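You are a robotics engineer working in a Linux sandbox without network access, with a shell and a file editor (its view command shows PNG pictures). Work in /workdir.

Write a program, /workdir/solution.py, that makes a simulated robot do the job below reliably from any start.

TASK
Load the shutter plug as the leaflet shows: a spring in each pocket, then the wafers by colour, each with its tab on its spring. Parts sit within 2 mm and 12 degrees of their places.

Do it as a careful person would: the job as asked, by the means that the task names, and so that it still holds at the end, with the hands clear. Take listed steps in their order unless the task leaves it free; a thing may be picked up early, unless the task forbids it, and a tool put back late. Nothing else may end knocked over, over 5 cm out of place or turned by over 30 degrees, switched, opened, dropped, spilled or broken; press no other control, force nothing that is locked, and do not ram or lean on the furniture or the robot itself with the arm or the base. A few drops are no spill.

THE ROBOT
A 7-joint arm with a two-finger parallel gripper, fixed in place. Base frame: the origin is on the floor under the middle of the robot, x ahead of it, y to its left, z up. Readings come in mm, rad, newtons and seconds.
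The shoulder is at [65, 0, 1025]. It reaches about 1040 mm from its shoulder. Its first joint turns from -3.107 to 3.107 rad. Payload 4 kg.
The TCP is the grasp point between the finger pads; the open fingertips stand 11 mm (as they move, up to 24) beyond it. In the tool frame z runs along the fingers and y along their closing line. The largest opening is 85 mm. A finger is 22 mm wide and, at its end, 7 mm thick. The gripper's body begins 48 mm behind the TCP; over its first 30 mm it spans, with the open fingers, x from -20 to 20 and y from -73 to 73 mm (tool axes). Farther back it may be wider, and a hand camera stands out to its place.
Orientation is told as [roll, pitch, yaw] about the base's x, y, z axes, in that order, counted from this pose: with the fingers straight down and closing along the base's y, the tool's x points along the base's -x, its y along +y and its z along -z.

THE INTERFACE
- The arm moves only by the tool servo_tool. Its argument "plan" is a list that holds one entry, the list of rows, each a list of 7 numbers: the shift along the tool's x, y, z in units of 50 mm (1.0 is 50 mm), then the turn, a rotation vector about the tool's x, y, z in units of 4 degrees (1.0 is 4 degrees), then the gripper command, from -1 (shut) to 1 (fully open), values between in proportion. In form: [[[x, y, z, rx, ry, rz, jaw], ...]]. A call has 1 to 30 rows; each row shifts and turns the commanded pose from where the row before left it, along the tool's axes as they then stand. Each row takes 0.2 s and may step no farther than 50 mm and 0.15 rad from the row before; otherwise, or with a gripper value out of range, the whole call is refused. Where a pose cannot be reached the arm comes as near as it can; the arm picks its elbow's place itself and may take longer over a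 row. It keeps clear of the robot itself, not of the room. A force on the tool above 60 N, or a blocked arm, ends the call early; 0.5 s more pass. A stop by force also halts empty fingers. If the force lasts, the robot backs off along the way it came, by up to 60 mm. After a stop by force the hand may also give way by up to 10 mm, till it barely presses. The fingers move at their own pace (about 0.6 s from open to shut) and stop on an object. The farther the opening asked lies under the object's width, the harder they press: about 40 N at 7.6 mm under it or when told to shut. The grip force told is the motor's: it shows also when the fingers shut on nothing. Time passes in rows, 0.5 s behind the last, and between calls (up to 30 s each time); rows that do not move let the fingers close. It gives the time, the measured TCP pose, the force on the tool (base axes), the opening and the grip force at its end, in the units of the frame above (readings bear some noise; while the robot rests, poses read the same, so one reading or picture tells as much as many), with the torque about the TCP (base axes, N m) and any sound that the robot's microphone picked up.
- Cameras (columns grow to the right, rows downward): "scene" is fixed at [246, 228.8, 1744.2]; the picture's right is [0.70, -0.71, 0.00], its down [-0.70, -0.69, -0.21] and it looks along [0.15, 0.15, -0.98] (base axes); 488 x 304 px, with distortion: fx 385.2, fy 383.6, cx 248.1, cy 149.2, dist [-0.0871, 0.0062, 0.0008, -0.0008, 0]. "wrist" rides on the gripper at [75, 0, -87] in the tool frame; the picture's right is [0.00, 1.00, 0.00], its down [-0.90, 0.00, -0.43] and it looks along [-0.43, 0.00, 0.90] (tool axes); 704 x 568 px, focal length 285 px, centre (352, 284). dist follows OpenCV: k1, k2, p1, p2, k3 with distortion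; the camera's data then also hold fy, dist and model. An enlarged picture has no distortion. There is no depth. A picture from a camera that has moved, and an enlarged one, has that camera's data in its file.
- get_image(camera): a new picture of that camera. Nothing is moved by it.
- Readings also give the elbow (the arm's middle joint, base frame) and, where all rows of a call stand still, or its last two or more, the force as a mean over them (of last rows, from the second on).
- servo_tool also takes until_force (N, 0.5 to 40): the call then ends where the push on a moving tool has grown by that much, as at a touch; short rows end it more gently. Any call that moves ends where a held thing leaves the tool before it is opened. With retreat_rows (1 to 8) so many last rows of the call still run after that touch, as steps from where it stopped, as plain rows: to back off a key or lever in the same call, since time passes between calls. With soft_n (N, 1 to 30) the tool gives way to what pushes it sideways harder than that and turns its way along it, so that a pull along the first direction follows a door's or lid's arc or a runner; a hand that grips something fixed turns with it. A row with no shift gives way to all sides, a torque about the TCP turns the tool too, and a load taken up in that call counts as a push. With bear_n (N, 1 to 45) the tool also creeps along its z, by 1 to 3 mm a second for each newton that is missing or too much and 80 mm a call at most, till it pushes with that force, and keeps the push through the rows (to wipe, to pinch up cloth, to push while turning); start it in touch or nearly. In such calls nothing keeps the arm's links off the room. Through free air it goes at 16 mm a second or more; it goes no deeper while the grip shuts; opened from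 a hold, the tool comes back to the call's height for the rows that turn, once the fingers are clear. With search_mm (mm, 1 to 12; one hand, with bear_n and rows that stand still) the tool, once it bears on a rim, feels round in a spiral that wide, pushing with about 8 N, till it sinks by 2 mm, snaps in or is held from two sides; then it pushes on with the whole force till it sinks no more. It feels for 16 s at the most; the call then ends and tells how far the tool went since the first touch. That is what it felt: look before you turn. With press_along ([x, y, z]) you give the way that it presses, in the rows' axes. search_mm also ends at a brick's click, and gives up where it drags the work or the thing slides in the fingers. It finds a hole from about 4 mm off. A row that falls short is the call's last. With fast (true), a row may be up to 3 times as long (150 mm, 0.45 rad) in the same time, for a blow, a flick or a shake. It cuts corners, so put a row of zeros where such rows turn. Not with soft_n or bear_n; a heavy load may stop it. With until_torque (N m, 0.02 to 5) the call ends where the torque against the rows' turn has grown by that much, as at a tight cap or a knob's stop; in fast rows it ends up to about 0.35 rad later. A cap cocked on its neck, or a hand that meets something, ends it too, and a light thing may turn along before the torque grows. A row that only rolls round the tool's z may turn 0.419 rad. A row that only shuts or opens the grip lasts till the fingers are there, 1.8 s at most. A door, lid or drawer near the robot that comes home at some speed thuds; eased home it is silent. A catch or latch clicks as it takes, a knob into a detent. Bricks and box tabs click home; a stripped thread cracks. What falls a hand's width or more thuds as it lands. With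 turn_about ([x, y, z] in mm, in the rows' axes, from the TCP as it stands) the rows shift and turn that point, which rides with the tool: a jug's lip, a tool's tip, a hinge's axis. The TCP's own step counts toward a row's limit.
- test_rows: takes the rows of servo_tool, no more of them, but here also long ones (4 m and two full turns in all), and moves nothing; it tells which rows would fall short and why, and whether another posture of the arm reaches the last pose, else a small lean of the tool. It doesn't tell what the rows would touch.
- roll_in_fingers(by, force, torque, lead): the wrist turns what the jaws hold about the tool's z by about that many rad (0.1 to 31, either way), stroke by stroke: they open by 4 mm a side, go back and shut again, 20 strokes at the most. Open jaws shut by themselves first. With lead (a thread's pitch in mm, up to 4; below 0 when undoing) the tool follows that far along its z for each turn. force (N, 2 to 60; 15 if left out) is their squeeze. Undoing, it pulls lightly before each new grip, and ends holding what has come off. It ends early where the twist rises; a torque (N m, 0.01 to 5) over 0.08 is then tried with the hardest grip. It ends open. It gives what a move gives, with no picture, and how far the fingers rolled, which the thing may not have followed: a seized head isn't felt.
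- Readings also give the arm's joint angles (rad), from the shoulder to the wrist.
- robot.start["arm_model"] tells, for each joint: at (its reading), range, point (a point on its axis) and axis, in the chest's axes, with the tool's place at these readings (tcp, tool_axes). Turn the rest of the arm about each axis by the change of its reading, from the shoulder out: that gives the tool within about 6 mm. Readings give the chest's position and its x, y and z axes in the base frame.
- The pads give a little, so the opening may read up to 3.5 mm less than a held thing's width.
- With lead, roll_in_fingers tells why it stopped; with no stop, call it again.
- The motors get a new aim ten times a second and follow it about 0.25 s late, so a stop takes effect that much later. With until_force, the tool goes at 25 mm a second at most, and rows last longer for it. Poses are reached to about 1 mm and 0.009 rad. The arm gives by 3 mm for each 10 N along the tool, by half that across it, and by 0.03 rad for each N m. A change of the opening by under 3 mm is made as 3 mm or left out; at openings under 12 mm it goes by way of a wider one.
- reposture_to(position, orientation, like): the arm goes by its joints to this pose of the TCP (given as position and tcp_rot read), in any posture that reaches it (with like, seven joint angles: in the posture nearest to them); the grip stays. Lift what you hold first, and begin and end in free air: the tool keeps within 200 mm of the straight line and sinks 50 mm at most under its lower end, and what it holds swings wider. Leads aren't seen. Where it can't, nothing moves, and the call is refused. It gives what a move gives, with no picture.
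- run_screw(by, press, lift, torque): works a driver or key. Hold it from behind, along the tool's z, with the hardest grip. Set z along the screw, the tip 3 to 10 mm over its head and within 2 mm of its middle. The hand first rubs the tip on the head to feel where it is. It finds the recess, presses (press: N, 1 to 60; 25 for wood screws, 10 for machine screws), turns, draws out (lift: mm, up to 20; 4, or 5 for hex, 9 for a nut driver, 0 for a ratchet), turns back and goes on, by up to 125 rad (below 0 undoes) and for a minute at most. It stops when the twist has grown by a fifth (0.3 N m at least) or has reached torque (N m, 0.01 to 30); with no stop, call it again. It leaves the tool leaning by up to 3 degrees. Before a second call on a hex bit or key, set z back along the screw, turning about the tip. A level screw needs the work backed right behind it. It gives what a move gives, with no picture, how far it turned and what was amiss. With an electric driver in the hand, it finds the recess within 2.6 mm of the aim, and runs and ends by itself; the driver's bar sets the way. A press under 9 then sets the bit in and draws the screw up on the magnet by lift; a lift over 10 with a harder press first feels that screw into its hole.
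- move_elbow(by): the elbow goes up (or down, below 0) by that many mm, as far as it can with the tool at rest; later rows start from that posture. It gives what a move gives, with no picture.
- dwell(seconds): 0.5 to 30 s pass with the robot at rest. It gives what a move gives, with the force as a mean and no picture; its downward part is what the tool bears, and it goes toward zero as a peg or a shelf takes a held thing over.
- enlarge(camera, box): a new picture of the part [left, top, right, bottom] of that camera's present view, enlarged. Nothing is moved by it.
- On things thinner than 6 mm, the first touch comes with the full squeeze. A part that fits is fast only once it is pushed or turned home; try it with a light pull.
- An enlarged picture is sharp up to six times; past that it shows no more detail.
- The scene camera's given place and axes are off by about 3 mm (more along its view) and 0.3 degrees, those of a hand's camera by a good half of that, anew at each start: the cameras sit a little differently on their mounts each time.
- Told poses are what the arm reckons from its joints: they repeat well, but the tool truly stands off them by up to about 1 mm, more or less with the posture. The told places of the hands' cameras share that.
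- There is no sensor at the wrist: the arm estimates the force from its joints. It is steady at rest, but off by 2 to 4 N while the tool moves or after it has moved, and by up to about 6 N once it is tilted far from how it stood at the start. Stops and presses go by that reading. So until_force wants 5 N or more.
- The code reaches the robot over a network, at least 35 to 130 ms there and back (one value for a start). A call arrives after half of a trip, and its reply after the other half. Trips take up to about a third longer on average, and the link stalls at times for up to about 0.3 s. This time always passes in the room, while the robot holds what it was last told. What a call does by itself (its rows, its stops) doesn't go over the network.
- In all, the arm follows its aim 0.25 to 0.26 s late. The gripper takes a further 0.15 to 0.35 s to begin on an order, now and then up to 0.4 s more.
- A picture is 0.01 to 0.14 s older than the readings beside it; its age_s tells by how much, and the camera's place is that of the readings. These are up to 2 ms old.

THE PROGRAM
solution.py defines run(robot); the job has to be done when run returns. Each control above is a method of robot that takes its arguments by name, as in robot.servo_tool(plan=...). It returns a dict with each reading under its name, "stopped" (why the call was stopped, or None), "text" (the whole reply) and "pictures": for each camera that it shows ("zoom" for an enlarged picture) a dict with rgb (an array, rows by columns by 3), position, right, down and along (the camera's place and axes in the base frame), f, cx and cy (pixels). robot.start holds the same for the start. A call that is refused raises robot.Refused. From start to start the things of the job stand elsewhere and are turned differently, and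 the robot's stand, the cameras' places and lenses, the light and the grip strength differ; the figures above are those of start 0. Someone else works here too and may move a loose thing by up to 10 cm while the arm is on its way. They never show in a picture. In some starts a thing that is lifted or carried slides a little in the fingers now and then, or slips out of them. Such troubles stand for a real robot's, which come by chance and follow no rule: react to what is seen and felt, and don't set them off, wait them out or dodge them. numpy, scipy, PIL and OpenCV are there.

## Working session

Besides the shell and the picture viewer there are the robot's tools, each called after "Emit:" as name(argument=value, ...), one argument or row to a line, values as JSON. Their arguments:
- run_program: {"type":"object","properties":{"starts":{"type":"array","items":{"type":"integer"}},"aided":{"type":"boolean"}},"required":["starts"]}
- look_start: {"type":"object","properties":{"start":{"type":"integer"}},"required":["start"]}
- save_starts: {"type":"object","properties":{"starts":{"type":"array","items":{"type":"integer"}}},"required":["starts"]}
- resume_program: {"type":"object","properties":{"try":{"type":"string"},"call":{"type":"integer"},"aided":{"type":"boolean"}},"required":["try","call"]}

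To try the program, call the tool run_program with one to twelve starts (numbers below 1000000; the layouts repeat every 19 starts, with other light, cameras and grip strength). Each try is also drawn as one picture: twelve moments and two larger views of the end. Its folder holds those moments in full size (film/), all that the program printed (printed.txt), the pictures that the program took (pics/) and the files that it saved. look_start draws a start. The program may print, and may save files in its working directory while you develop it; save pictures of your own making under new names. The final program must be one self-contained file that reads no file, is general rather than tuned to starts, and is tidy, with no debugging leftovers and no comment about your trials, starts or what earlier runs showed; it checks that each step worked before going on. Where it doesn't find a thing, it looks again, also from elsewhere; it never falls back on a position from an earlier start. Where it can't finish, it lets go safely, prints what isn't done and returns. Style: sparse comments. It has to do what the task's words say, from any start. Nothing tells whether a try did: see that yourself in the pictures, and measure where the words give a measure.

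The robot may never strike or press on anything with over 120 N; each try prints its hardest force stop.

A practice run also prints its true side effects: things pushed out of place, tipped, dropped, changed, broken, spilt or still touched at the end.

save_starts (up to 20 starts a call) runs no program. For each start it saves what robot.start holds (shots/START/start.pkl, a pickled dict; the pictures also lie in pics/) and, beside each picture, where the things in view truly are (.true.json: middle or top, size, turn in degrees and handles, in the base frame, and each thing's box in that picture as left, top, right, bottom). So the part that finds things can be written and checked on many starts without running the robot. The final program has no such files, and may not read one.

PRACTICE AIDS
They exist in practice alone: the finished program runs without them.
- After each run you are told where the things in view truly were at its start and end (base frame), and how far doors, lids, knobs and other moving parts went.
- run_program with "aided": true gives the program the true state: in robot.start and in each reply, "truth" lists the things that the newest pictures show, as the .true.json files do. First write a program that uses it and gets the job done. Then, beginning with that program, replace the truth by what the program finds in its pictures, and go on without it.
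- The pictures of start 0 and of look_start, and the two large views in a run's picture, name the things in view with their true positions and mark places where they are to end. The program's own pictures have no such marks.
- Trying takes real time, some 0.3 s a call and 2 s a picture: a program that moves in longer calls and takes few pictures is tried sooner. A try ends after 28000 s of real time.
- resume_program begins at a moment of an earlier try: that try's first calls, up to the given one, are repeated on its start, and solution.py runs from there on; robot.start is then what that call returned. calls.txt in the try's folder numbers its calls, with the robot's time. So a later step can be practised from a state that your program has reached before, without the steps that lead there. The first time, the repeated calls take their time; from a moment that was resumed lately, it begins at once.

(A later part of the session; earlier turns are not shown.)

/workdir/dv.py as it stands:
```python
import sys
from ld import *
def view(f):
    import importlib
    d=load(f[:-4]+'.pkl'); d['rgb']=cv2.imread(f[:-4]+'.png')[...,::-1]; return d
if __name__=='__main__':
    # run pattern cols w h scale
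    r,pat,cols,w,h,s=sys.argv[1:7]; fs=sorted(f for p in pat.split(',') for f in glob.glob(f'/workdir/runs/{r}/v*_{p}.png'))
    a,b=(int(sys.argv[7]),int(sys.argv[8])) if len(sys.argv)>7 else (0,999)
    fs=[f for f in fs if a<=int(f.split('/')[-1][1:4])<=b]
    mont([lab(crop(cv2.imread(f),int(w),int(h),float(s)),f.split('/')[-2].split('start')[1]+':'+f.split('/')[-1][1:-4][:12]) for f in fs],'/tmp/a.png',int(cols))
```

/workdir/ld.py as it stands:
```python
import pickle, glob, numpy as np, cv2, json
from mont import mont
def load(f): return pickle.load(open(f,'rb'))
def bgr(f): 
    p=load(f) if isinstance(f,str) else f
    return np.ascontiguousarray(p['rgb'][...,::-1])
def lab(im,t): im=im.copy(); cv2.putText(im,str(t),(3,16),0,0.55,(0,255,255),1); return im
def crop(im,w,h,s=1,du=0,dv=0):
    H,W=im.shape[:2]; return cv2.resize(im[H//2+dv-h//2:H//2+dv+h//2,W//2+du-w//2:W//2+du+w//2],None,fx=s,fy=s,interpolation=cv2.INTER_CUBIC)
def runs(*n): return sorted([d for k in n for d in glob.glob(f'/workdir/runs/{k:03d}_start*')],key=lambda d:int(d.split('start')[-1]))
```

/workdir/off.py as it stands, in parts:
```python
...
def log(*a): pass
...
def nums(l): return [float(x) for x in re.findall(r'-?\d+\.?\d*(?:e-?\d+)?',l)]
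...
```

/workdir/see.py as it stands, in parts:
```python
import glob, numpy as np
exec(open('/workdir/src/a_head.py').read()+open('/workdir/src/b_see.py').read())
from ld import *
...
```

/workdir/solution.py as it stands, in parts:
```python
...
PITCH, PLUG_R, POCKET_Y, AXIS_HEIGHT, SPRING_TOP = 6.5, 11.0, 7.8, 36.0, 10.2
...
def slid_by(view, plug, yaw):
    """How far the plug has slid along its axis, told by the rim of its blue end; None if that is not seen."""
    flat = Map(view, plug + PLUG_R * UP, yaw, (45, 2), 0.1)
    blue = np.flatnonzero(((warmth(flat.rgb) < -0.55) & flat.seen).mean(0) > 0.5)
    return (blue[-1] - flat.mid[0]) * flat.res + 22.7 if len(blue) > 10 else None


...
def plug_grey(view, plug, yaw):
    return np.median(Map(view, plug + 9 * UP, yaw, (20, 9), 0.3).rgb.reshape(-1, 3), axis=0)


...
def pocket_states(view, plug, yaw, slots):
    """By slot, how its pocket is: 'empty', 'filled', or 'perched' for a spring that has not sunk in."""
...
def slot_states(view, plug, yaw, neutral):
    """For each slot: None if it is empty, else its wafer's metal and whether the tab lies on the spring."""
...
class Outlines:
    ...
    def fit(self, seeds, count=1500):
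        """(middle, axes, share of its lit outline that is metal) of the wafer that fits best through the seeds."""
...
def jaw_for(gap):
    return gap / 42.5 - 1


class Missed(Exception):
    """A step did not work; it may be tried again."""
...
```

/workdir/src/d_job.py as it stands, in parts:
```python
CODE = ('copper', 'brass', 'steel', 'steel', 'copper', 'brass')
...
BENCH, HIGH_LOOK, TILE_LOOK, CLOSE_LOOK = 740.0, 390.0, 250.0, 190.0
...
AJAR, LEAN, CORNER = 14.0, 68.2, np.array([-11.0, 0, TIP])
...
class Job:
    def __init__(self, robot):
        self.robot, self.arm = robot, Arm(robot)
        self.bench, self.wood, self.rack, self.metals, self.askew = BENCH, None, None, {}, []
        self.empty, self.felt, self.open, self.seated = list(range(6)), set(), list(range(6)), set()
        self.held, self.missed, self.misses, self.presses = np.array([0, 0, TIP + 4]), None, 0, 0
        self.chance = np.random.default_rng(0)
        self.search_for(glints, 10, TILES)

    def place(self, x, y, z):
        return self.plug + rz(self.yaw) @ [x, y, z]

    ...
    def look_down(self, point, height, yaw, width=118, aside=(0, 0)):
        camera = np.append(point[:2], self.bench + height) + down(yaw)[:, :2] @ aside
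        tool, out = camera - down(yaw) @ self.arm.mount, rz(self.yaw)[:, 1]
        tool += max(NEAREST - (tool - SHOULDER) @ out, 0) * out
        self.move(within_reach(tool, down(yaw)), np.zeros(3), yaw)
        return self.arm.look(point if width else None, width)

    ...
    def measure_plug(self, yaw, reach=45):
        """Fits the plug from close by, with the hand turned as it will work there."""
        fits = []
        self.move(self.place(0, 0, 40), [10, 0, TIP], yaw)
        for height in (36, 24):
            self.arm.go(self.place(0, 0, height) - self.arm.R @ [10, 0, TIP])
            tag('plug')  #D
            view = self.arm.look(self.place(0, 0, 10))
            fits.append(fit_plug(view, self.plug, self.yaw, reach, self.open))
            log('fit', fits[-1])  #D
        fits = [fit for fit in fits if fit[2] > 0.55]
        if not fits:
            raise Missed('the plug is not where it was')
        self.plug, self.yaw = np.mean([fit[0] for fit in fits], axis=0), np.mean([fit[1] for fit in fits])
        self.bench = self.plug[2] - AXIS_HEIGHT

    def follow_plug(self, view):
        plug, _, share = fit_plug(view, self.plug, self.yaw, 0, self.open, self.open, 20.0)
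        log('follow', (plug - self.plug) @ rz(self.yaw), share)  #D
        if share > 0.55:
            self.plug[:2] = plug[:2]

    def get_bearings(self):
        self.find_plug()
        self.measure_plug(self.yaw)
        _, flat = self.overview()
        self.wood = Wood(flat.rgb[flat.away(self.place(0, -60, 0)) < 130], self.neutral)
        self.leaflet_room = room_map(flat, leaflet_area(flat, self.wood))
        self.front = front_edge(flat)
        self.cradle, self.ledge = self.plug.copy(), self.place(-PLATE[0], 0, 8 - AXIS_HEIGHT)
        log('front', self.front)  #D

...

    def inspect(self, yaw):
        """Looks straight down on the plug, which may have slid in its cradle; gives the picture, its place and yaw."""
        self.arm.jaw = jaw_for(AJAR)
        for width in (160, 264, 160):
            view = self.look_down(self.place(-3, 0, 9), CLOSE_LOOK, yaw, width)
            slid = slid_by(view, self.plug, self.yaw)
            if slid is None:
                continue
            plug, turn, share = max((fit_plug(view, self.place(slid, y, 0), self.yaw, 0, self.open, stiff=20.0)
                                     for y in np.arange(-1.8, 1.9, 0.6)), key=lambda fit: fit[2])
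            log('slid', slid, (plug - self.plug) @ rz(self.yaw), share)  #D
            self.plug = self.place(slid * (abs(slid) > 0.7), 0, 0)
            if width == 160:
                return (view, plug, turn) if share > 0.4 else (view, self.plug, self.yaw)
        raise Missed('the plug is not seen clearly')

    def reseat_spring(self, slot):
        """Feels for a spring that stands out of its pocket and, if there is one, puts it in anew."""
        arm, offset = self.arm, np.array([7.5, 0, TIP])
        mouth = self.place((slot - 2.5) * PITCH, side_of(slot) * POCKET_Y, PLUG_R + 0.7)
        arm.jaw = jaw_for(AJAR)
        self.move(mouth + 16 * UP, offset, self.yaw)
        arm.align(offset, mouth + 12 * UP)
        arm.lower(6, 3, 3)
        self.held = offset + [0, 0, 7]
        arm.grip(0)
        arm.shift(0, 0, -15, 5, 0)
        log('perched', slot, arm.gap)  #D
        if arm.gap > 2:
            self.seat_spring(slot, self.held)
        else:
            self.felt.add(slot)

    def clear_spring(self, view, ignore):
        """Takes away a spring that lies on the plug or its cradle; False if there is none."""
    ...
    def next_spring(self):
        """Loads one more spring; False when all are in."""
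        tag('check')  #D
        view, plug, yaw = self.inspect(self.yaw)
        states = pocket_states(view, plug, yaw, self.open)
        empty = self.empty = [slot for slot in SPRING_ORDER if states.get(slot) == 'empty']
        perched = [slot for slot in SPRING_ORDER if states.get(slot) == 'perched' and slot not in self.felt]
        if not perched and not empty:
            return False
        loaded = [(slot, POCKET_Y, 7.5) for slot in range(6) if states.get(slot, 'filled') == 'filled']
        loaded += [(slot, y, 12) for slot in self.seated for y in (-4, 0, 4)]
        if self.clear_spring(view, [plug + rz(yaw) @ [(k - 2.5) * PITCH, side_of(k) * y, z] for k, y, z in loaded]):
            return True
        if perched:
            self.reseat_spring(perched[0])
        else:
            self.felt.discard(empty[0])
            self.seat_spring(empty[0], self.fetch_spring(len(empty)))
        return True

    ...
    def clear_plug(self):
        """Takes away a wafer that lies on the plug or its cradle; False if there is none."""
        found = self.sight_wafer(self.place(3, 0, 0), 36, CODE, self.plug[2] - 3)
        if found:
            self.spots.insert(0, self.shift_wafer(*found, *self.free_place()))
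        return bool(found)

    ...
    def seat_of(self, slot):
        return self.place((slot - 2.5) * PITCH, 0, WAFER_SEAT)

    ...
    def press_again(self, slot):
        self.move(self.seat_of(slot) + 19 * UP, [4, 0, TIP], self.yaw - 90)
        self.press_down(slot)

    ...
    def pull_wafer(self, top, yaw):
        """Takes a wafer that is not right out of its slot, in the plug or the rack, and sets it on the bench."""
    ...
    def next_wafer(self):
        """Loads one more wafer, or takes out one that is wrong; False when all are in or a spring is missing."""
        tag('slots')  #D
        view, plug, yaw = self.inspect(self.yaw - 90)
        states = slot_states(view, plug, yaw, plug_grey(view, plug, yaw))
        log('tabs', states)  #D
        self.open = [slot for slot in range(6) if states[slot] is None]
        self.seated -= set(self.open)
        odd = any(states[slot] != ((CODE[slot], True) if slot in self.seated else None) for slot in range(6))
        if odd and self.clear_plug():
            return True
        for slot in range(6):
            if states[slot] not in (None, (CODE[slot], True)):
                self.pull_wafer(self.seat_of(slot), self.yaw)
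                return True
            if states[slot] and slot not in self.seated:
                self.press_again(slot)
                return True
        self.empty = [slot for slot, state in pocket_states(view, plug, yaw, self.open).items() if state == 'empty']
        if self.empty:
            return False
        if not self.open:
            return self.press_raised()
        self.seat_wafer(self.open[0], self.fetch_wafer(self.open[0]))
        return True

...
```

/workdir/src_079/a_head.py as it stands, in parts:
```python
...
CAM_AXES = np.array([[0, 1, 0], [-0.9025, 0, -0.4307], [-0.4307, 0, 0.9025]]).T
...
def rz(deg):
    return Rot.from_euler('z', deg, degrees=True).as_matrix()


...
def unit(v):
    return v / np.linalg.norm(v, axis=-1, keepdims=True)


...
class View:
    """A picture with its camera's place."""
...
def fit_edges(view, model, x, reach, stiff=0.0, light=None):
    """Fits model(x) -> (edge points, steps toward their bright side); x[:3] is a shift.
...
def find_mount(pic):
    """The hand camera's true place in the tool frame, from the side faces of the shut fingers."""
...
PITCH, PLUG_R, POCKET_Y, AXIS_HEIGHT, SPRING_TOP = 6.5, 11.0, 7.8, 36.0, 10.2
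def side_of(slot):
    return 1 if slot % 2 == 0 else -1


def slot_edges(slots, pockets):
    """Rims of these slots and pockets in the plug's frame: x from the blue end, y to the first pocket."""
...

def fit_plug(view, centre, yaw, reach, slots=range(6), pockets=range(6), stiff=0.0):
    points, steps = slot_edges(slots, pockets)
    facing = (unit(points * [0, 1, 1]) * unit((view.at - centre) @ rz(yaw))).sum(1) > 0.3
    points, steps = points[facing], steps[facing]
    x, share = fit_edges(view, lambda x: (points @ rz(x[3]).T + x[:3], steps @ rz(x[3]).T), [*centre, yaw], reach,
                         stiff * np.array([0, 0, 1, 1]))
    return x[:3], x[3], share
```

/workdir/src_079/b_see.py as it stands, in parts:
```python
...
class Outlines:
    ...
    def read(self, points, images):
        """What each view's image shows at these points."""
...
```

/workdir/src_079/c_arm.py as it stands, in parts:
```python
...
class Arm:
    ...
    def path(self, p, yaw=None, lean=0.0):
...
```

View /tmp/m.png

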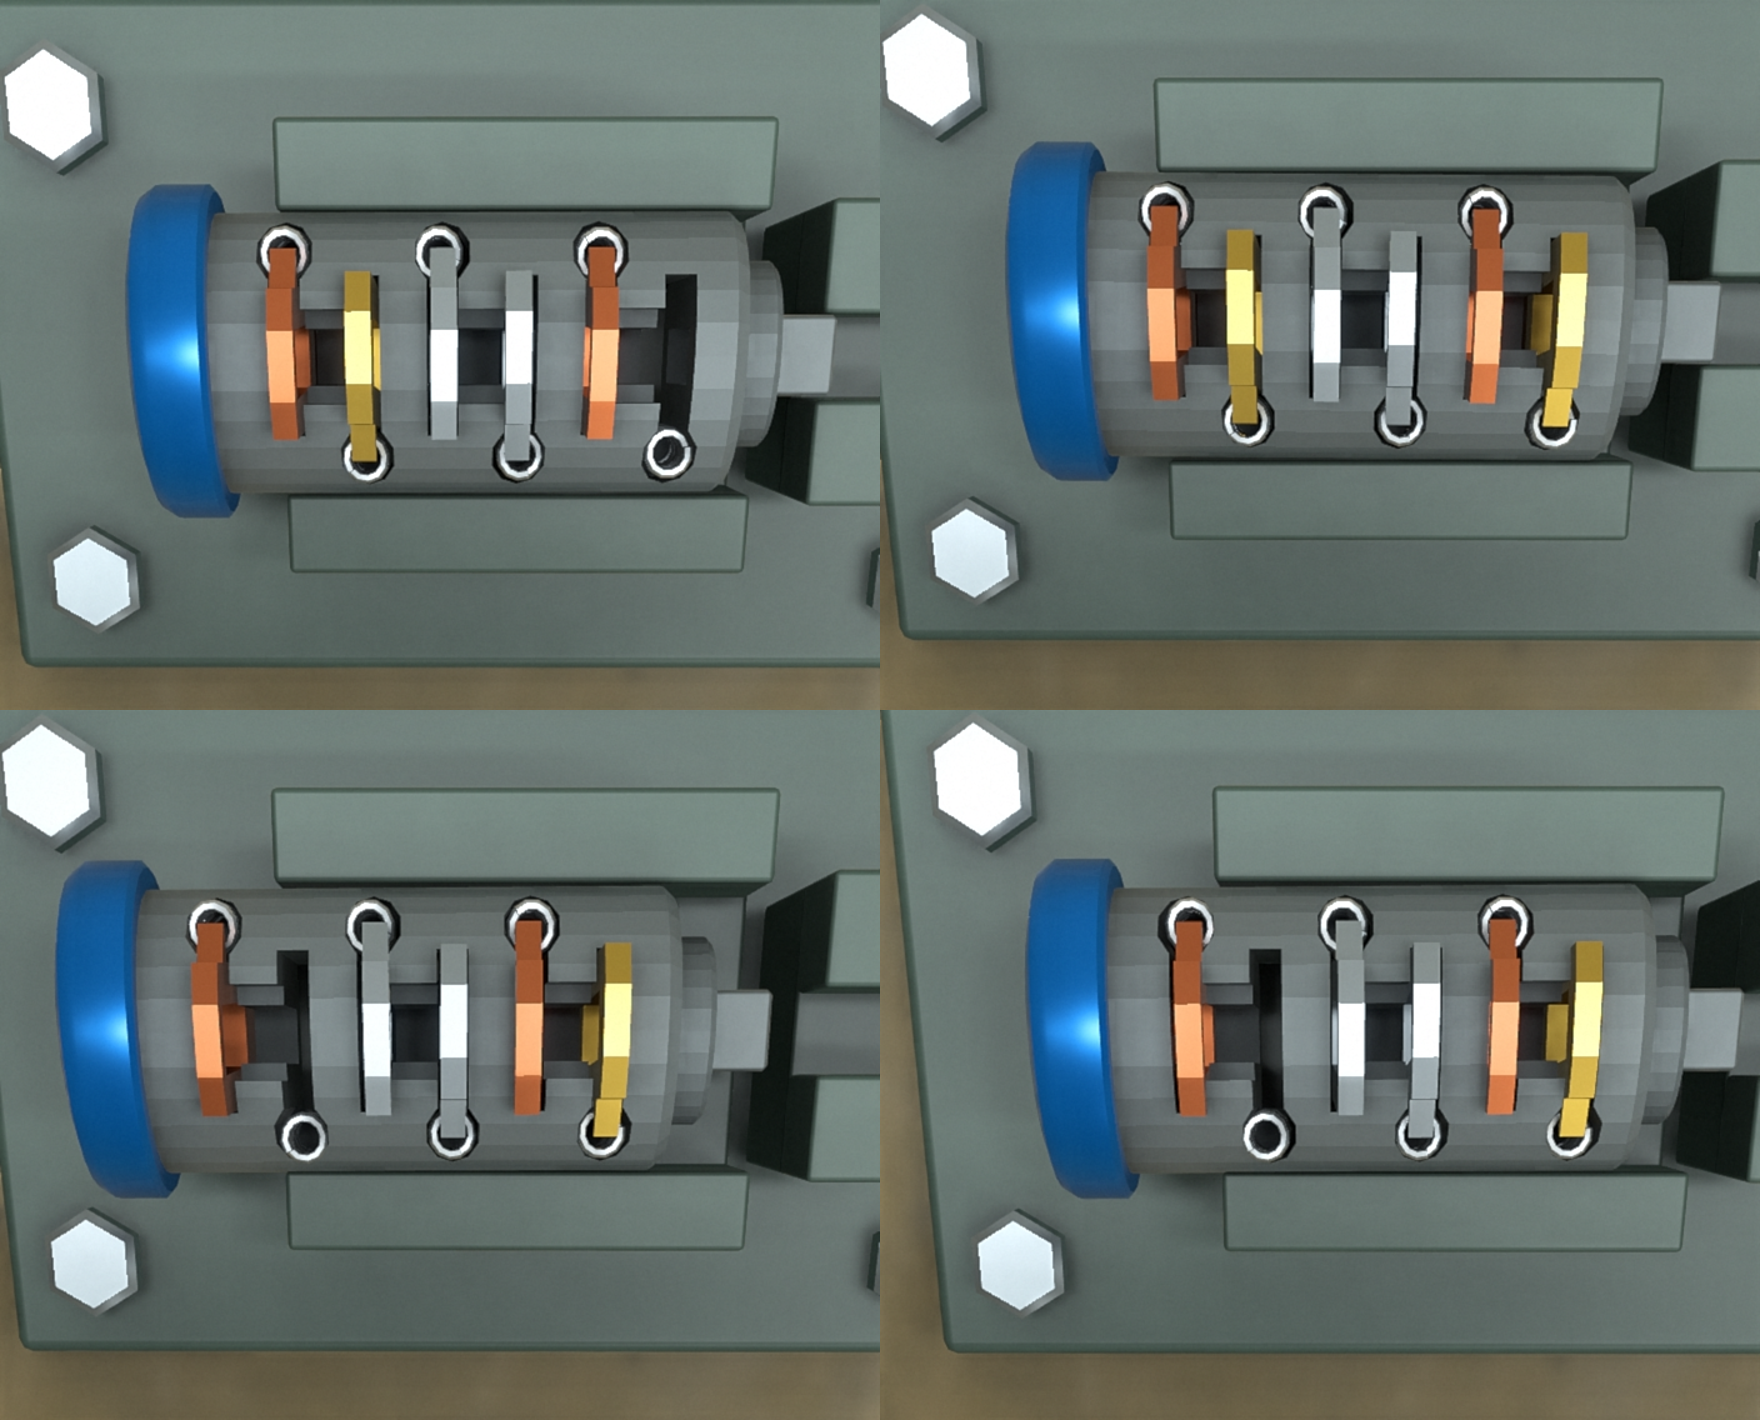

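```bash
cd /workdir && cat > fin.py <<'E'
from off import *
import json
TOLD=np.array([75.,0,-87.])
def pic(d,n):
    f=glob.glob(f'{d}/pics/{n:03d}_*.png')[0]; c=json.load(open(f[:-4]+'.json')); c['rgb']=cv2.imread(f)[...,::-1]; return c
def mount_of(d):
    return find_mount(pic(d,4))
def FV(d,n,mount):
    c=pic(d,n); axes=np.transpose([c['right'],c['down'],c['along']]); R=axes@CAM_AXES.T
    v=View(c,np.array(c['position'])+R@(mount-TOLD),axes); v.R=R; return v
E
cat > /tmp/t.py <<'E'
import sys; sys.path.insert(0,'/workdir')
from fin import *
d='runs/079_start3000'
m,sh=mount_of(d); print(m,sh)
for n in (14,16,208,210):
    v=FV(d,n,m); print(n,fit_plug(v,np.array([530,424,776.]),-45,45))
plug,yaw,_=fit_plug(FV(d,210,m),np.array([530,424,776.]),-45,45)
for n,op in ((237,range(6)),(278,range(1,6)),(326,range(2,6)),(366,range(3,6)),(402,range(4,6)),(443,[5])):
    v=FV(d,n,m); p,y,s=fit_plug(v,plug,yaw,0,op,op,20.0); print(n,(p-plug)@rz(yaw),y-yaw,s)
    plug[:2]=p[:2] if n<443 else plug[:2]
v=FV(d,443,m)
for dy in np.arange(-1.5,1.6,.5):
  for dx in (-.5,0,.5):
    p0=plug+rz(yaw)@[dx,dy,0]
    p,y,s=fit_plug(v,p0,yaw,0,[5],[5],20.0); print(dx,dy,(p-plug)@rz(yaw),round(s,2))
E
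python3 /tmp/t.py; python3 - <<'E'
import glob,re,numpy as np
rows=[]
for f in glob.glob('/workdir/runs/0[5-7]*/log.txt'):
    L=open(f).read().split('\n')
    for i,l in enumerate(L):
        if l.startswith('follow'):
            n=[float(x) for x in re.findall(r'-?\d+\.?\d*(?:e-?\d+)?',l)]
            kind='w' if 'wheld' in L[i-1] else 's'
            m=re.match(r'slot (\d)',L[i+1]) if i+1<len(L) else None
            rows.append((kind,int(m.group(1)) if m else -1,n[0],n[1],n[3],f,L[i-1].strip()))
for kind in 'sw':
  for s in range(6):
    a=np.array([r[2:5] for r in rows if r[0]==kind and r[1]==s])
    print(kind,s,len(a),'x',np.percentile(a[:,0],[0,2,50,98,100]).round(2),'y',np.percentile(a[:,1],[0,2,50,98,100]).round(2),'share',np.percentile(a[:,2],[0,2,50]).round(2))
for r in rows:
    if max(abs(r[2]),abs(r[3]))>1.0: print(r)
E
```

```text
[ 74.87   1.2  -88.97] 1.0
14 (array([529.39, 424.1 , 777.08]), -45.229421249746196, 0.9590163934426229)
16 (array([529.42, 424.13, 776.99]), -45.23667893826377, 0.953551912568306)
208 (array([527.28, 426.55, 777.39]), -45.283087297688525, 0.8825396825396825)
210 (array([527.87, 426.51, 777.17]), -45.21308126408422, 0.9508196721311475)
237 [-0.28 -0.59  0.01] 0.007800837680548511 0.7555555555555555
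278 [-0.06  0.16  0.01] 0.006118529156928787 0.8740157480314961
326 [ 0.01  0.16 -0.  ] -0.0039052088932862716 0.8095238095238095
366 [-0.17 -0.02 -0.01] 0.005127378232337776 0.912751677852349
402 [ 0.23  0.09 -0.  ] 0.010866510784381944 0.8285714285714286
443 [-0.42 -0.12 -0.  ] 0.005841038148709288 0.7727272727272727
-0.5 -1.5 [-0.42 -1.5  -0.  ] 0.57
0 -1.5 [-0.42 -1.5  -0.  ] 0.57
0.5 -1.5 [-0.42 -2.7  -0.  ] 0.55
-0.5 -1.0 [-0.42 -0.12 -0.  ] 0.77
0 -1.0 [-0.42 -0.12 -0.  ] 0.77
0.5 -1.0 [-0.42 -0.12 -0.  ] 0.77
-0.5 -0.5 [-0.42 -0.12 -0.  ] 0.77
0 -0.5 [-0.42 -0.12 -0.  ] 0.77
0.5 -0.5 [-0.42 -0.12 -0.  ] 0.77
-0.5 0.0 [-0.42 -0.12 -0.  ] 0.77
0 0.0 [-0.42 -0.12 -0.  ] 0.77
0.5 0.0 [-0.42 -0.12 -0.  ] 0.77
-0.5 0.5 [-0.42 -0.12 -0.  ] 0.77
0 0.5 [-0.42 -0.12 -0.  ] 0.77
0.5 0.5 [-0.42 -0.12 -0.  ] 0.77
-0.5 1.0 [-0.42 -1.51 -0.  ] 0.57
0 1.0 [-0.42 -1.12 -0.  ] 0.59
0.5 1.0 [-0.42 -2.3  -0.  ] 0.5
-0.5 1.5 [-0.42 -0.12 -0.  ] 0.77
0 1.5 [-0.42 -2.7  -0.  ] 0.55
0.5 1.5 [-0.42 -0.12 -0.  ] 0.77
s 0 32 x [-0.33 -0.18  0.13  0.5   0.57] y [-0.44 -0.33 -0.06  0.22  0.28] share [0.47 0.49 0.56]
s 1 32 x [-0.49 -0.45  0.06  0.72  0.9 ] y [-0.54 -0.27  0.12  0.69  0.72] share [0.55 0.55 0.63]
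s 2 32 x [-0.71 -0.63  0.    0.69  0.8 ] y [-0.28 -0.25  0.1   0.53  0.6 ] share [0.64 0.68 0.79]
s 3 32 x [-0.52 -0.49  0.06  0.8   0.87] y [-0.67 -0.63 -0.09  0.17  0.18] share [0.71 0.71 0.81]
s 4 33 x [-0.36 -0.34  0.06  0.56  0.64] y [-0.47 -0.46 -0.08  0.45  0.51] share [0.83 0.84 0.93]
s 5 33 x [-0.44 -0.43 -0.07  0.52  0.56] y [-0.5  -0.48  0.08  0.41  0.42] share [0.81 0.81 0.89]
w 0 32 x [-0.24 -0.2   0.11  0.24  0.25] y [-0.27 -0.26 -0.06  0.21  0.23] share [0.66 0.69 0.77]
w 1 32 x [-0.61 -0.57  0.03  0.4   0.46] y [-0.51 -0.48 -0.03  0.34  0.39] share [0.75 0.76 0.88]
w 2 32 x [-0.34 -0.3   0.    0.29  0.33] y [-0.44 -0.43 -0.04  0.28  0.29] share [0.81 0.82 0.86]
w 3 32 x [-0.58 -0.51 -0.05  0.33  0.35] y [-0.38 -0.31  0.04  0.44  0.45] share [0.77 0.78 0.87]
w 4 32 x [-0.61 -0.57 -0.02  0.46  0.71] y [-0.54 -0.38  0.07  0.29  0.3 ] share [0.62 0.68 0.81]
w 5 32 x [-0.52 -0.45 -0.08  0.34  0.48] y [-0.59 -0.51 -0.11  0.18  0.24] share [0.64 0.66 0.82]
```

View /workdir/runs/079_start3000/pics/443_zoom.png

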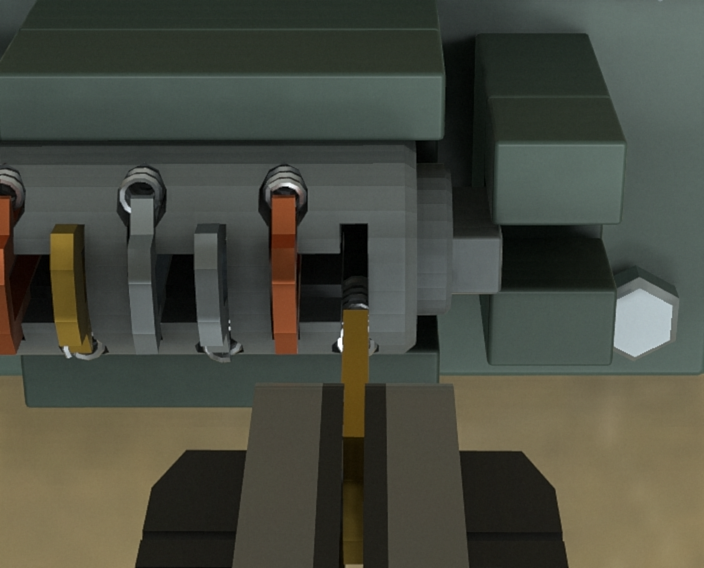

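```bash
cd /workdir && cat > /tmp/t.py <<'E'
import sys; sys.path.insert(0,'/workdir')
from fin import *
from multiprocessing import Pool
def walk(d):
    L=open(d+'/log.txt').read().split('\n'); out=[]; plug=None; op=list(range(6)); last=None; fits=[]
    for l in L:
        m=re.search(r'\[(v\d+_\w+) t=',l)
        if m: last=f'{d}/{m.group(1)}.png'; continue
        if l.startswith('fit '):
            fits.append(nums(l))
            if len(fits)==2:
                g=[f for f in fits if f[4]>.55]; fits=[]
                if g: f=np.mean(g,0); plug,yaw=f[:3],f[3]
        elif l.startswith('follow'):
            n=nums(l); out.append(('follow',last,plug.copy(),yaw,list(op),n))
            if n[3]>.55: plug=plug+rz(yaw)@[n[0],n[1],0]
        elif l.startswith('slid'):
            n=nums(l); out.append(('slid',last,plug.copy(),yaw,list(op),n))
            if abs(n[0])>.7: plug=plug+rz(yaw)@[n[0],0,0]
        elif l.startswith('tabs'):
            st=eval(l[5:]); op=[k for k in range(6) if st[k] is None]
        elif l.startswith('pressed') and nums(l)[0]<=1.6 and op: op=op[1:]
    return out
def one(r):
    kind,f,plug,yaw,op,n=r; v=V(f); P=lambda x,y: plug+rz(yaw)@[x,y,0]
    if kind=='follow':
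        fs=[fit_plug(v,P(0,y),yaw,0,op,op,20.0) for y in (0,-.5,.5)]
        p,_,s=max(fs,key=lambda f:f[2]); return kind,f,len(op),n,(p-plug)@rz(yaw),s
    fs=[fit_plug(v,P(n[0],y),yaw,0,op,stiff=20.0) for y in np.arange(-3.6,3.7,.6)]
    p,_,s=max(fs,key=lambda f:f[2]); ys=np.array([((q-plug)@rz(yaw))[1] for q,_,_ in fs]); y=((p-plug)@rz(yaw))[1]
    other=max([f[2] for f,yy in zip(fs,ys) if abs(yy-y)>.8],default=0)
    return kind,f,len(op),n,(p-plug)@rz(yaw),s,other
if __name__=='__main__':
    rows=[r for d in glob.glob('/workdir/runs/0[5-7]*_start*') if os.path.exists(d+'/log.txt') for r in walk(d)]
    rows=[r for r in rows if os.path.exists(r[1])]
    print(len(rows),os.cpu_count())
    with Pool(os.cpu_count()) as p: res=p.map(one,rows)
    pickle.dump(res,open('/tmp/res.pkl','wb'))
    F=[r for r in res if r[0]=='follow']; S=[r for r in res if r[0]=='slid']
    dd=np.array([r[4][:2]-r[3][:2] for r in F]); print('follow change',np.percentile(abs(dd),[50,95,99,100],axis=0))
    for r in F:
        if abs(r[4][:2]-r[3][:2]).max()>.2: print(r)
    for k in range(7):
        a=np.array([(r[4][1],r[5],r[6]) for r in S if r[2]==k])
        if len(a): print(k,len(a),'y',np.percentile(a[:,0],[0,2,50,98,100]),'share',np.percentile(a[:,1],[0,2,50]),'other',np.percentile(a[:,2],[50,98,100]))
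    for r in S:
        if abs(r[4][1]-r[3][2])>.3 or abs(r[4][1])>1.2: print(r)
E
OMP_NUM_THREADS=1 timeout 560 python3 /tmp/t.py
```

```text
898 2
follow change [[0.   0.  ]
 [0.02 0.02]
 [0.08 0.17]
 [0.26 0.62]]
('follow', '/workdir/runs/057_start162/v063_wheld.png', 2, [-0.03, 0.12, -0.01, 0.7714285714285715], array([-0.02, -0.35, -1.05]), 0.7904761904761904)
('follow', '/workdir/runs/078_start169/v090_wheld.png', 3, [-0.06, 0.07, -0.55, 0.8456375838926175], array([-0.07,  0.31, -0.02]), 0.8523489932885906)
('follow', '/workdir/runs/057_start157/v009_held.png', 6, [0.3, 0.18, -0.51, 0.5070028011204482], array([ 0.04,  0.18, -0.02]), 0.5070028011204482)
('follow', '/workdir/runs/057_start157/v071_wheld.png', 3, [-0.19, 0.22, -0.01, 0.7785234899328859], array([-0.15, -0.06, -0.65]), 0.7986577181208053)
('follow', '/workdir/runs/057_start157/v077_wheld.png', 2, [-0.29, -0.1, -0.01, 0.6190476190476191], array([-0.25, -0.72, -1.45]), 0.7047619047619048)
0 38 y [-0.06 -0.05  0.37  0.79  0.86] share [0.69 0.72 0.9 ] other [0.3  0.35 0.35]
1 37 y [-0.19 -0.14  0.15  0.63  0.66] share [0.68 0.72 0.89] other [0.36 0.41 0.42]
2 34 y [-0.24 -0.07  0.27  0.63  0.71] share [0.79 0.82 0.93] other [0.42 0.46 0.47]
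3 34 y [-0.14 -0.04  0.38  0.92  1.44] share [0.82 0.83 0.93] other [0.46 0.49 0.49]
4 39 y [-0.2  -0.14  0.25  0.76  0.82] share [0.86 0.86 0.94] other [0.5  0.53 0.54]
5 46 y [-0.24 -0.18  0.28  0.75  0.81] share [0.84 0.87 0.95] other [0.52 0.54 0.54]
6 284 y [-0.89 -0.54  0.09  0.6   0.69] share [0.85 0.86 0.97] other [0.54 0.57 0.58]
('slid', '/workdir/runs/078_start173/v104_slots.png', 3, [-0.10000000000000142, -0.09, 1.44, 0.48, 0.9583333333333334], array([-0.08,  1.44,  0.48]), 0.9583333333333334, 0.4621212121212121)
```

```bash
cd /workdir && grep -n "fit_plug\|self.felt\|self.seated" src/*.py | grep -v "^src/x_" && python3 - <<'E'
p='/workdir/src/a_head.py'; s=open(p).read()
old=s[s.index("def fit_plug("):]
new='''def fit_plug(view, centre, yaw, reach, slots=range(6), pockets=range(6), level=False):
    """(centre, yaw, share of its rims that fit) of the plug; if level, its height and yaw are kept as given."""
    points, steps = slot_edges(slots, pockets)
    facing = (unit(points * [0, 1, 1]) * unit((view.at - centre) @ rz(yaw))).sum(1) > 0.3
    points, steps, start = points[facing], steps[facing], np.append(centre, yaw)
    pose = lambda x: np.append(x[:2], start[2:]) if level else x
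    model = lambda x: (points @ rz(x[3]).T + x[:3], steps @ rz(x[3]).T)
    x, share = fit_edges(view, lambda x: model(pose(x)), start, reach)
    return pose(x)[:3], pose(x)[3], share
'''
open(p,'w').write(s.replace(old,new))
p='/workdir/src/d_job.py'; s=open(p).read()
old=s[s.index("    def follow_plug("):s.index("    def get_bearings(")]
new='''    def plug_shift(self, view, x, ys, pockets):
        """How far the plug is off along and across its axis, by the best of the fits from these starts; its share."""
        plug, _, share = max((fit_plug(view, self.place(x, y, 0), self.yaw, 0, self.open, pockets, True) for y in ys),
                             key=lambda fit: fit[2])
        return *(plug - self.plug) @ rz(self.yaw)[:, :2], share

    def follow_plug(self, view):
        """Corrects the plug's place from where the hand works; its cradle keeps it from moving far across."""
        x, y, share = self.plug_shift(view, 0, (0, -0.5, 0.5), self.open)
        log('follow', np.array([x, y, 0]), share)  #D
        if share > 0.55:
            self.plug = self.place(x, y * (abs(y) < 1), 0)

'''
s=s.replace(old,new)
old=s[s.index("    def inspect("):s.index("    def reseat_spring(")]
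new='''    def inspect(self, yaw):
        """Looks straight down on the plug, which may have slid in its cradle; gives the picture and its place there."""
        self.arm.jaw = jaw_for(AJAR)
        for width in (160, 264, 160):
            view = self.look_down(self.place(-3, 0, 9), CLOSE_LOOK, yaw, width)
            slid = slid_by(view, self.plug, self.yaw)
            if slid is None:
                continue
            x, y, share = self.plug_shift(view, slid, np.arange(-3.6, 3.7, 0.6), range(6))
            log('slid', slid, np.array([x, y, 0]), share)  #D
            plug = self.place(x, y, 0) if share > 0.4 else self.place(slid, 0, 0)
            self.plug = self.place(slid * (abs(slid) > 0.7), y * (abs(y) > 1.2 and share > 0.6), 0)
            if width == 160:
                return view, plug
        raise Missed('the plug is not seen clearly')

'''
s=s.replace(old,new)
s=s.replace('''        view, plug, yaw = self.inspect(self.yaw)
        states = pocket_states(view, plug, yaw, self.open)
''','''        view, plug = self.inspect(self.yaw)
        states = pocket_states(view, plug, self.yaw, self.open)
''')
s=s.replace('''        if self.clear_spring(view, [plug + rz(yaw) @ [(k - 2.5) * PITCH, side_of(k) * y, z] for k, y, z in loaded]):
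''','''        loaded = [plug + rz(self.yaw) @ [(slot - 2.5) * PITCH, side_of(slot) * y, z] for slot, y, z in loaded]
        if self.clear_spring(view, loaded):
''')
old=s[s.index("        view, plug, yaw = self.inspect(self.yaw - 90)"):s.index("        if self.empty:\n            return False\n        if not self.open")]
new='''        view, plug = self.inspect(self.yaw - 90)
        states = slot_states(view, plug, self.yaw, plug_grey(view, plug, self.yaw))
        log('tabs', states)  #D
        self.open = [slot for slot in range(6) if states[slot] is None]
        self.seated -= set(self.open)
        self.right = {slot for slot in self.seated if slot in self.right or states[slot] == (CODE[slot], True)}
        odd = any(states[slot] != ((CODE[slot], True) if slot in self.seated else None) for slot in range(6))
        if odd and self.clear_plug():
            return True
        for slot in range(6):
            if states[slot] not in (None, (CODE[slot], True)) and slot not in self.right:
                self.pull_wafer(self.seat_of(slot), self.yaw)
                return True
            if states[slot] and slot not in self.seated:
                self.press_again(slot)
                return True
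        pockets = pocket_states(view, plug, self.yaw, self.open)
        self.empty = [slot for slot in self.open if pockets[slot] == 'empty']
'''
s=s.replace(old,new)
s=s.replace("        self.empty, self.felt, self.open, self.seated = list(range(6)), set(), list(range(6)), set()\n","        self.empty, self.felt, self.open, self.seated, self.right = list(range(6)), set(), list(range(6)), set(), set()\n")
open(p,'w').write(s)
E
./build.sh final; awk 'length > 120 {print FILENAME": "FNR": "length}' solution.py; grep -n "inspect\|stiff" src/*.py
cat > /tmp/t2.py <<'E'
import sys; sys.path.insert(0,'/workdir'); sys.path.insert(0,'/tmp')
from fin import *
from t import walk
from multiprocessing import Pool
def one(r):
    kind,f,plug,yaw,op,n=r; v=V(f); j=Job.__new__(Job); j.plug,j.yaw,j.open=plug,yaw,op
    if kind=='follow': return kind,f,len(op),n,np.array(j.plug_shift(v,0,(0,-.5,.5),op))
    return kind,f,len(op),n[1:],np.array(j.plug_shift(v,n[0],np.arange(-3.6,3.7,.6),range(6)))
if __name__=='__main__':
    rows=[r for d in glob.glob('/workdir/runs/0[5-7]*_start*') if os.path.exists(d+'/log.txt') for r in walk(d)]
    rows=[r for r in rows if os.path.exists(r[1])]
    with Pool(2) as p: res=p.map(one,rows)
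    for kind in ('follow','slid'):
        F=[r for r in res if r[0]==kind]
        print(kind,'change',np.percentile([abs(r[4][:2]-r[3][:2]) for r in F],[50,95,99,100],axis=0).T)
        for k in range(7):
            a=np.array([r[4] for r in F if r[2]==k])
            if len(a): print(k,len(a),'y',np.percentile(a[:,1],[0,2,50,98,100]),'share',np.percentile(a[:,2],[0,2,50]))
        for r in F:
            if abs(r[4][:2]-r[3][:2]).max()>.2 or abs(r[4][1])>1: print(r)
E
OMP_NUM_THREADS=1 timeout 560 python3 /tmp/t2.py
```

```text
src/a_head.py:158:def fit_plug(view, centre, yaw, reach, slots=range(6), pockets=range(6), stiff=0.0):
src/d_job.py:35:        self.empty, self.felt, self.open, self.seated = list(range(6)), set(), list(range(6)), set()
src/d_job.py:87:                self.plug, self.yaw, share = fit_plug(view, *rough_plug(view, ring), 12)
src/d_job.py:102:            fits.append(fit_plug(view, self.plug, self.yaw, reach, self.open))
src/d_job.py:111:        plug, _, share = fit_plug(view, self.plug, self.yaw, 0, self.open, self.open, 20.0)
src/d_job.py:389:            plug, turn, share = max((fit_plug(view, self.place(slid, y, 0), self.yaw, 0, self.open, stiff=20.0)
src/d_job.py:412:            self.felt.add(slot)
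src/d_job.py:451:        perched = [slot for slot in SPRING_ORDER if states.get(slot) == 'perched' and slot not in self.felt]
src/d_job.py:455:        loaded += [(slot, y, 12) for slot in self.seated for y in (-4, 0, 4)]
src/d_job.py:461:            self.felt.discard(empty[0])
src/d_job.py:549:        wafers = (AXIS_HEIGHT + WAFER_SEAT) * np.isin(np.round(along / PITCH + 2.5), list(self.seated)) * (y < 6)
src/d_job.py:843:        self.seated.add(slot)
src/d_job.py:859:        self.seated.discard(slot)
src/d_job.py:889:        self.seated -= set(self.open)
src/d_job.py:890:        odd = any(states[slot] != ((CODE[slot], True) if slot in self.seated else None) for slot in range(6))
src/d_job.py:897:            if states[slot] and slot not in self.seated:
1738 solution.py
src/a_head.py:82:def fit_edges(view, model, x, reach, stiff=0.0, light=None):
src/a_head.py:112:        x = least_squares(lambda x: np.append(misfit(x), stiff * (x - start)), x, loss='cauchy', f_scale=0.7).x
src/d_job.py:388:    def inspect(self, yaw):
src/d_job.py:455:        view, plug = self.inspect(self.yaw)
src/d_job.py:893:        view, plug = self.inspect(self.yaw - 90)
follow change [[0.01 0.1  0.22 0.39]
 [0.01 0.14 0.24 0.28]]
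1 32 y [-0.59 -0.51 -0.11  0.18  0.23] share [0.64 0.66 0.82]
2 32 y [-0.53 -0.37  0.08  0.31  0.32] share [0.62 0.68 0.81]
3 32 y [-0.37 -0.3   0.02  0.44  0.46] share [0.77 0.78 0.86]
4 32 y [-0.3  -0.28  0.02  0.4   0.51] share [0.8  0.8  0.85]
5 32 y [-0.5  -0.46 -0.    0.36  0.41] share [0.76 0.76 0.86]
6 226 y [-0.67 -0.5   0.01  0.52  0.72] share [0.47 0.52 0.78]
('follow', '/workdir/runs/051_start152/v025_held.png', 6, [0.37, 0.4, 0.57, 0.9016393442622951], array([0.59, 0.43, 0.84]))
('follow', '/workdir/runs/051_start152/v107_wheld.png', 4, [-0.14, -0.02, -0.49, 0.861904761904762], array([-0.18,  0.2 ,  0.86]))
('follow', '/workdir/runs/051_start147/v061_wheld.png', 4, [0.08, 0.07, -0.6, 0.8809523809523809], array([0.02, 0.33, 0.86]))
('follow', '/workdir/runs/051_start145/v020_held.png', 6, [0.15, 0.06, 0.52, 0.6218487394957983], array([0.41, 0.08, 0.61]))
('follow', '/workdir/runs/051_start137/v027_held.png', 6, [-0.43, 0.67, 0.51, 0.6420765027322405], array([-0.17,  0.7 ,  0.61]))
('follow', '/workdir/runs/051_start137/v087_wheld.png', 6, [0.2, 0.18, 0.59, 0.7142857142857143], array([ 0.27, -0.1 ,  0.68]))
('follow', '/workdir/runs/078_start169/v078_wheld.png', 4, [-0.07, -0.01, -0.52, 0.8142857142857143], array([-0.1 ,  0.23,  0.81]))
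('follow', '/workdir/runs/078_start169/v090_wheld.png', 3, [-0.06, 0.07, -0.55, 0.8456375838926175], array([-0.08,  0.31,  0.85]))
('follow', '/workdir/runs/051_start148/v009_held.png', 6, [0.01, -0.44, -0.38, 0.5686274509803921], array([-0.2 , -0.41,  0.57]))
('follow', '/workdir/runs/051_start150/v009_held.png', 6, [0.31, 0.04, -0.75, 0.4733893557422969], array([-0.08,  0.06,  0.47]))
('follow', '/workdir/runs/051_start150/v069_wheld.png', 4, [0.2, 0.29, -0.48, 0.8428571428571429], array([0.15, 0.51, 0.89]))
('follow', '/workdir/runs/057_start157/v009_held.png', 6, [0.3, 0.18, -0.51, 0.5070028011204482], array([0.03, 0.21, 0.5 ]))
('follow', '/workdir/runs/057_start157/v065_wheld.png', 4, [0.0, -0.29, -0.68, 0.819047619047619], array([-0.05, -0.03,  0.8 ]))
slid change [[0.01 0.02 0.04 0.04]
 [0.01 0.02 0.04 0.11]]
0 38 y [-0.09 -0.06  0.37  0.79  0.87] share [0.55 0.66 0.89]
1 37 y [-0.19 -0.15  0.16  0.6   0.63] share [0.61 0.68 0.86]
2 34 y [-0.24 -0.09  0.27  0.64  0.7 ] share [0.73 0.73 0.89]
3 34 y [-0.17 -0.04  0.38  0.91  1.43] share [0.76 0.8  0.91]
4 39 y [-0.21 -0.14  0.25  0.76  0.82] share [0.83 0.84 0.92]
5 46 y [-0.26 -0.2   0.28  0.75  0.81] share [0.84 0.84 0.93]
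6 284 y [-0.89 -0.54  0.09  0.6   0.69] share [0.78 0.81 0.95]
('slid', '/workdir/runs/078_start173/v104_slots.png', 3, [-0.09, 1.44, 0.48, 0.9583333333333334], array([-0.05,  1.43,  0.92]))
```

```bash
cd /workdir && grep -n "^fit\|^follow\|^slid\|^blocked\|MISSED\|^stuck\|ROUTED\|astray" runs/078_start173/log.txt | sed -n 1,80p; python3 - <<'E'
import pickle,glob,numpy as np
np.set_printoptions(suppress=True,precision=2)
for f in sorted(glob.glob('/workdir/runs/078_start173/*_slots.pkl')):
    d=pickle.load(open(f,'rb')); print(f[-16:],d['p'],d['R'][:,2])
E
```

```text
6:fit (array([495.08, 459.79, 776.57]), -45.078179160529906, 0.9726775956284153)
8:fit (array([495.16, 460.07, 776.9 ]), -45.048014059364405, 0.9617486338797814)
12:slid -0.5000000000000036 [-0.42  0.31  0.26] 1.0
27:follow [-0.06 -0.03  0.  ] 0.6050420168067226
34:slid -0.40000000000000213 [-0.36  0.23  0.05] 1.0
44:follow [-0.28 -0.06 -0.01] 0.8429752066115702
51:slid 0.3999999999999986 [0.46 0.06 0.11] 0.9754098360655737
65:follow [0.33 0.14 0.1 ] 0.9398907103825137
72:slid 0.3999999999999986 [ 0.41 -0.06 -0.03] 0.9754098360655737
82:follow [0.56 0.01 0.  ] 0.6612021857923497
89:slid -0.3000000000000007 [-0.27  0.26  0.  ] 0.9371584699453552
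102:follow [-0.09  0.17 -0.  ] 0.8579234972677595
107:blocked at [ 3.4  -7.3   8.62]
115:slid -3.552713678800501e-15 [-0.01 -0.25  0.14] 0.9617486338797814
125:follow [-0.02 -0.18  0.1 ] 0.912568306010929
132:slid -0.3000000000000007 [-0.31  0.21  0.08] 0.9398907103825137
135:fit (array([495.2 , 460.02, 776.81]), -45.08900950700411, 0.8952380952380953)
137:fit (array([495.44, 460.13, 776.96]), -45.07362716996369, 0.8825396825396825)
139:slid 0.09999999999999787 [0.1  0.35 0.15] 0.9453551912568307
173:ROUTED 0
185:follow [ 0.17 -0.03 -0.03] 0.8095238095238095
204:slid -3.552713678800501e-15 [-0.06  0.23 -0.04] 0.9759036144578314
227:ROUTED 1
255:MISSED the fingers do not hold the part [448.4 506.3 770.3] 8.8 [1.103, 1.155, 0.003, 0.881, 0.415, 1.267, 1.093]
270:slid 0.09999999999999787 [ 0.09  0.2  -0.13] 0.963855421686747
354:follow [-0.04  0.12 -0.32] 0.8937007874015748
372:slid 0.09999999999999787 [ 0.04 -0.2  -0.03] 0.9563758389261745
402:ROUTED 2
414:follow [-0.08 -0.22 -0.32] 0.8666666666666667
433:slid -0.10000000000000142 [-0.09  1.44  0.48] 0.9583333333333334
456:ROUTED 3
468:follow [-0.14  0.05 -0.01] 0.9194630872483222
487:slid 0.1999999999999993 [0.22 0.25 0.02] 0.9260869565217391
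512:ROUTED 4
621:MISSED stopped in row 1: the held thing left the tool; the commanded pose is now the measured one [455.8 499.3 786.5] 10.8 [0.777, 1.047, -0.293, 1.031, 0.283, 1.096, 1.304]
641:slid 0.1999999999999993 [ 0.18  0.31 -0.  ] 0.9260869565217391
743:follow [ 0.01  0.11 -0.  ] 0.8666666666666667
758:stuck 3.416276257818936
764:slid 0.1999999999999993 [ 0.23 -0.09  0.09] 0.9081632653061225
792:ROUTED 5
804:follow [ 0.14 -0.23 -0.  ] 0.8636363636363636
822:slid 0.3999999999999986 [0.33 0.1  0.01] 0.9012345679012346
3/v032_slots.pkl [437.5 408.1 844.8] [-0.  0. -1.]
3/v049_slots.pkl [437.6 408.4 843.9] [ 0. -0. -1.]
3/v064_slots.pkl [437.7 408.4 843.7] [-0.  0. -1.]
3/v089_slots.pkl [437.1 408.2 844.2] [ 0. -0. -1.]
3/v104_slots.pkl [437.4 409.2 844. ] [ 0.  0. -1.]
3/v116_slots.pkl [437.  408.9 844.6] [ 0.  0. -1.]
3/v153_slots.pkl [437.6 409.1 844.3] [-0.  0. -1.]
3/v183_slots.pkl [437.3 408.4 844.5] [-0.  0. -1.]
3/v197_slots.pkl [437.7 408.1 844.5] [ 0.  0. -1.]
```

```bash
cd /workdir && python3 - <<'E'
import glob,re,numpy as np
nums=lambda l:[float(x) for x in re.findall(r'-?\d+\.?\d*(?:e-?\d+)?',l)]
ys=[]
for f in glob.glob('/workdir/runs/0[4-7]*/log.txt'):
    y=0
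    for l in open(f):
        if l.startswith('fit '): y=0
        if l.startswith('follow'):
            n=nums(l)
            if n[3]>.55: y+=n[1]; ys.append((y,f))
a=np.array([y for y,_ in ys]); print(len(a),np.percentile(a,[0,.5,2,50,98,99.5,100]))
print([(round(y,2),f[-24:]) for y,f in ys if abs(y)>.85])
E
```

```text
714 [-0.95    -0.67305 -0.54    -0.055    0.41     0.49305  0.54   ]
[(-0.93, 'uns/042_start120/log.txt'), (-0.95, 'uns/042_start123/log.txt')]
```

```bash
cd /workdir && python3 - <<'E'
p='/workdir/src/d_job.py'; s=open(p).read()
def rep(a,b):
    global s
    assert s.count(a)==1,(a,s.count(a)); s=s.replace(a,b)
rep('''        if share > 0.55:
            self.plug = self.place(x, y * (abs(y) < 1), 0)
''','''        across = (self.place(x, y, 0) - self.measured) @ rz(self.yaw)[:, 1]
        if share > 0.55:
            self.plug = self.place(x, y * (abs(across) < 1.1), 0)
''')
rep('''        self.bench = self.plug[2] - AXIS_HEIGHT
''','''        self.measured, self.bench = self.plug, self.plug[2] - AXIS_HEIGHT
''')
rep("np.arange(-3.6, 3.7, 0.6)","np.arange(-3, 3.1, 0.6)")
rep("self.place(slid * (abs(slid) > 0.7), y * (abs(y) > 1.2 and share > 0.6), 0)","self.place(slid * (abs(slid) > 0.7), 0, 0)")
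open(p,'w').write(s)
E
grep -n "self.plug\[.*\] *=\|self.plug *[-+]=" src/d_job.py; ./build.sh final; awk 'length > 120 {print FILENAME": "FNR": "length}' solution.py
cat > /tmp/t3.py <<'E'
import sys; sys.path.insert(0,'/workdir')
from fin import *
d='runs/079_start3000'
m,sh=mount_of(d)
plug,yaw,_=fit_plug(FV(d,210,m),np.array([530,424,776.]),-45,45)
j=Job.__new__(Job); j.yaw=yaw; j.measured=plug; j.open=[5]
v=FV(d,443,m)
for dy in np.arange(-1,1.1,.25):
  r=[]
  for dx in (-.5,0,.5):
    j.plug=plug+rz(yaw)@[dx,dy,0]; j.follow_plug(v); r.append((j.plug-plug)@rz(yaw)[:,:2])
  print(dy,np.array(r).ravel())
j.open=[]; v=FV(d,515,m)
for dy in (0,-1.5,-2.7,-3.3):
    j.plug=plug+rz(yaw)@[0,dy,0]; slid=slid_by(v,j.plug,yaw); x,y,s=j.plug_shift(v,slid,np.arange(-3,3.1,.6),range(6)); p=j.place(x,y,0)
    print(dy,x,y,s,slot_states(v,p,yaw,plug_grey(v,p,yaw)))
E
python3 /tmp/t3.py
```

```text
1739 solution.py
-1.0 [-0.68 -0.32 -0.68 -0.32 -0.68 -0.32]
-0.75 [-0.68 -0.32 -0.68 -0.32 -0.68 -0.32]
-0.5 [-0.68 -0.32 -0.68 -0.32 -0.68 -0.32]
-0.25 [-0.68 -0.32 -0.68 -0.32 -0.68 -0.32]
0.0 [-0.68 -0.32 -0.68 -0.32 -0.68 -0.32]
0.25 [-0.68 -0.32 -0.68 -0.32 -0.68 -0.32]
0.5 [-0.68 -0.32 -0.68 -0.32 -0.68 -0.32]
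0.75 [-0.68 -0.32 -0.68 -0.32 -0.68 -0.32]
1.0 [-0.68 -0.32 -0.69 -0.4  -0.68 -0.32]
0 0.17141158546674432 -0.012253057854927932 0.7222222222222222 [('copper', True), ('brass', True), ('steel', True), ('steel', True), ('copper', True), ('brass', True)]
-1.5 0.17140377488480282 1.4878210871364155 0.7222222222222222 [('copper', True), ('brass', True), ('steel', True), ('steel', True), ('copper', True), ('brass', True)]
-2.7 0.17140377487780667 2.68782108711332 0.7222222222222222 [('copper', True), ('brass', True), ('steel', True), ('steel', True), ('copper', True), ('brass', True)]
-3.3 0.1714039089194178 3.2878282066945923 0.7222222222222222 [('copper', True), ('brass', True), ('steel', True), ('steel', True), ('copper', True), ('brass', True)]
```

```bash
cd /workdir && python3 - <<'E'
p='/workdir/src/d_job.py'; s=open(p).read()
a='''and slot not in self.right:
                self.pull_wafer(self.seat_of(slot), self.yaw)
'''
assert s.count(a)==1
s=s.replace(a,'''and slot not in self.right:
                self.seated.discard(slot)
                self.pull_wafer(self.seat_of(slot), self.yaw)
''')
open(p,'w').write(s)
E
./build.sh; df -h /workdir | tail -1
```

```text
1851 solution.py
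/dev/vda        252G   30G   52G  37% /
```

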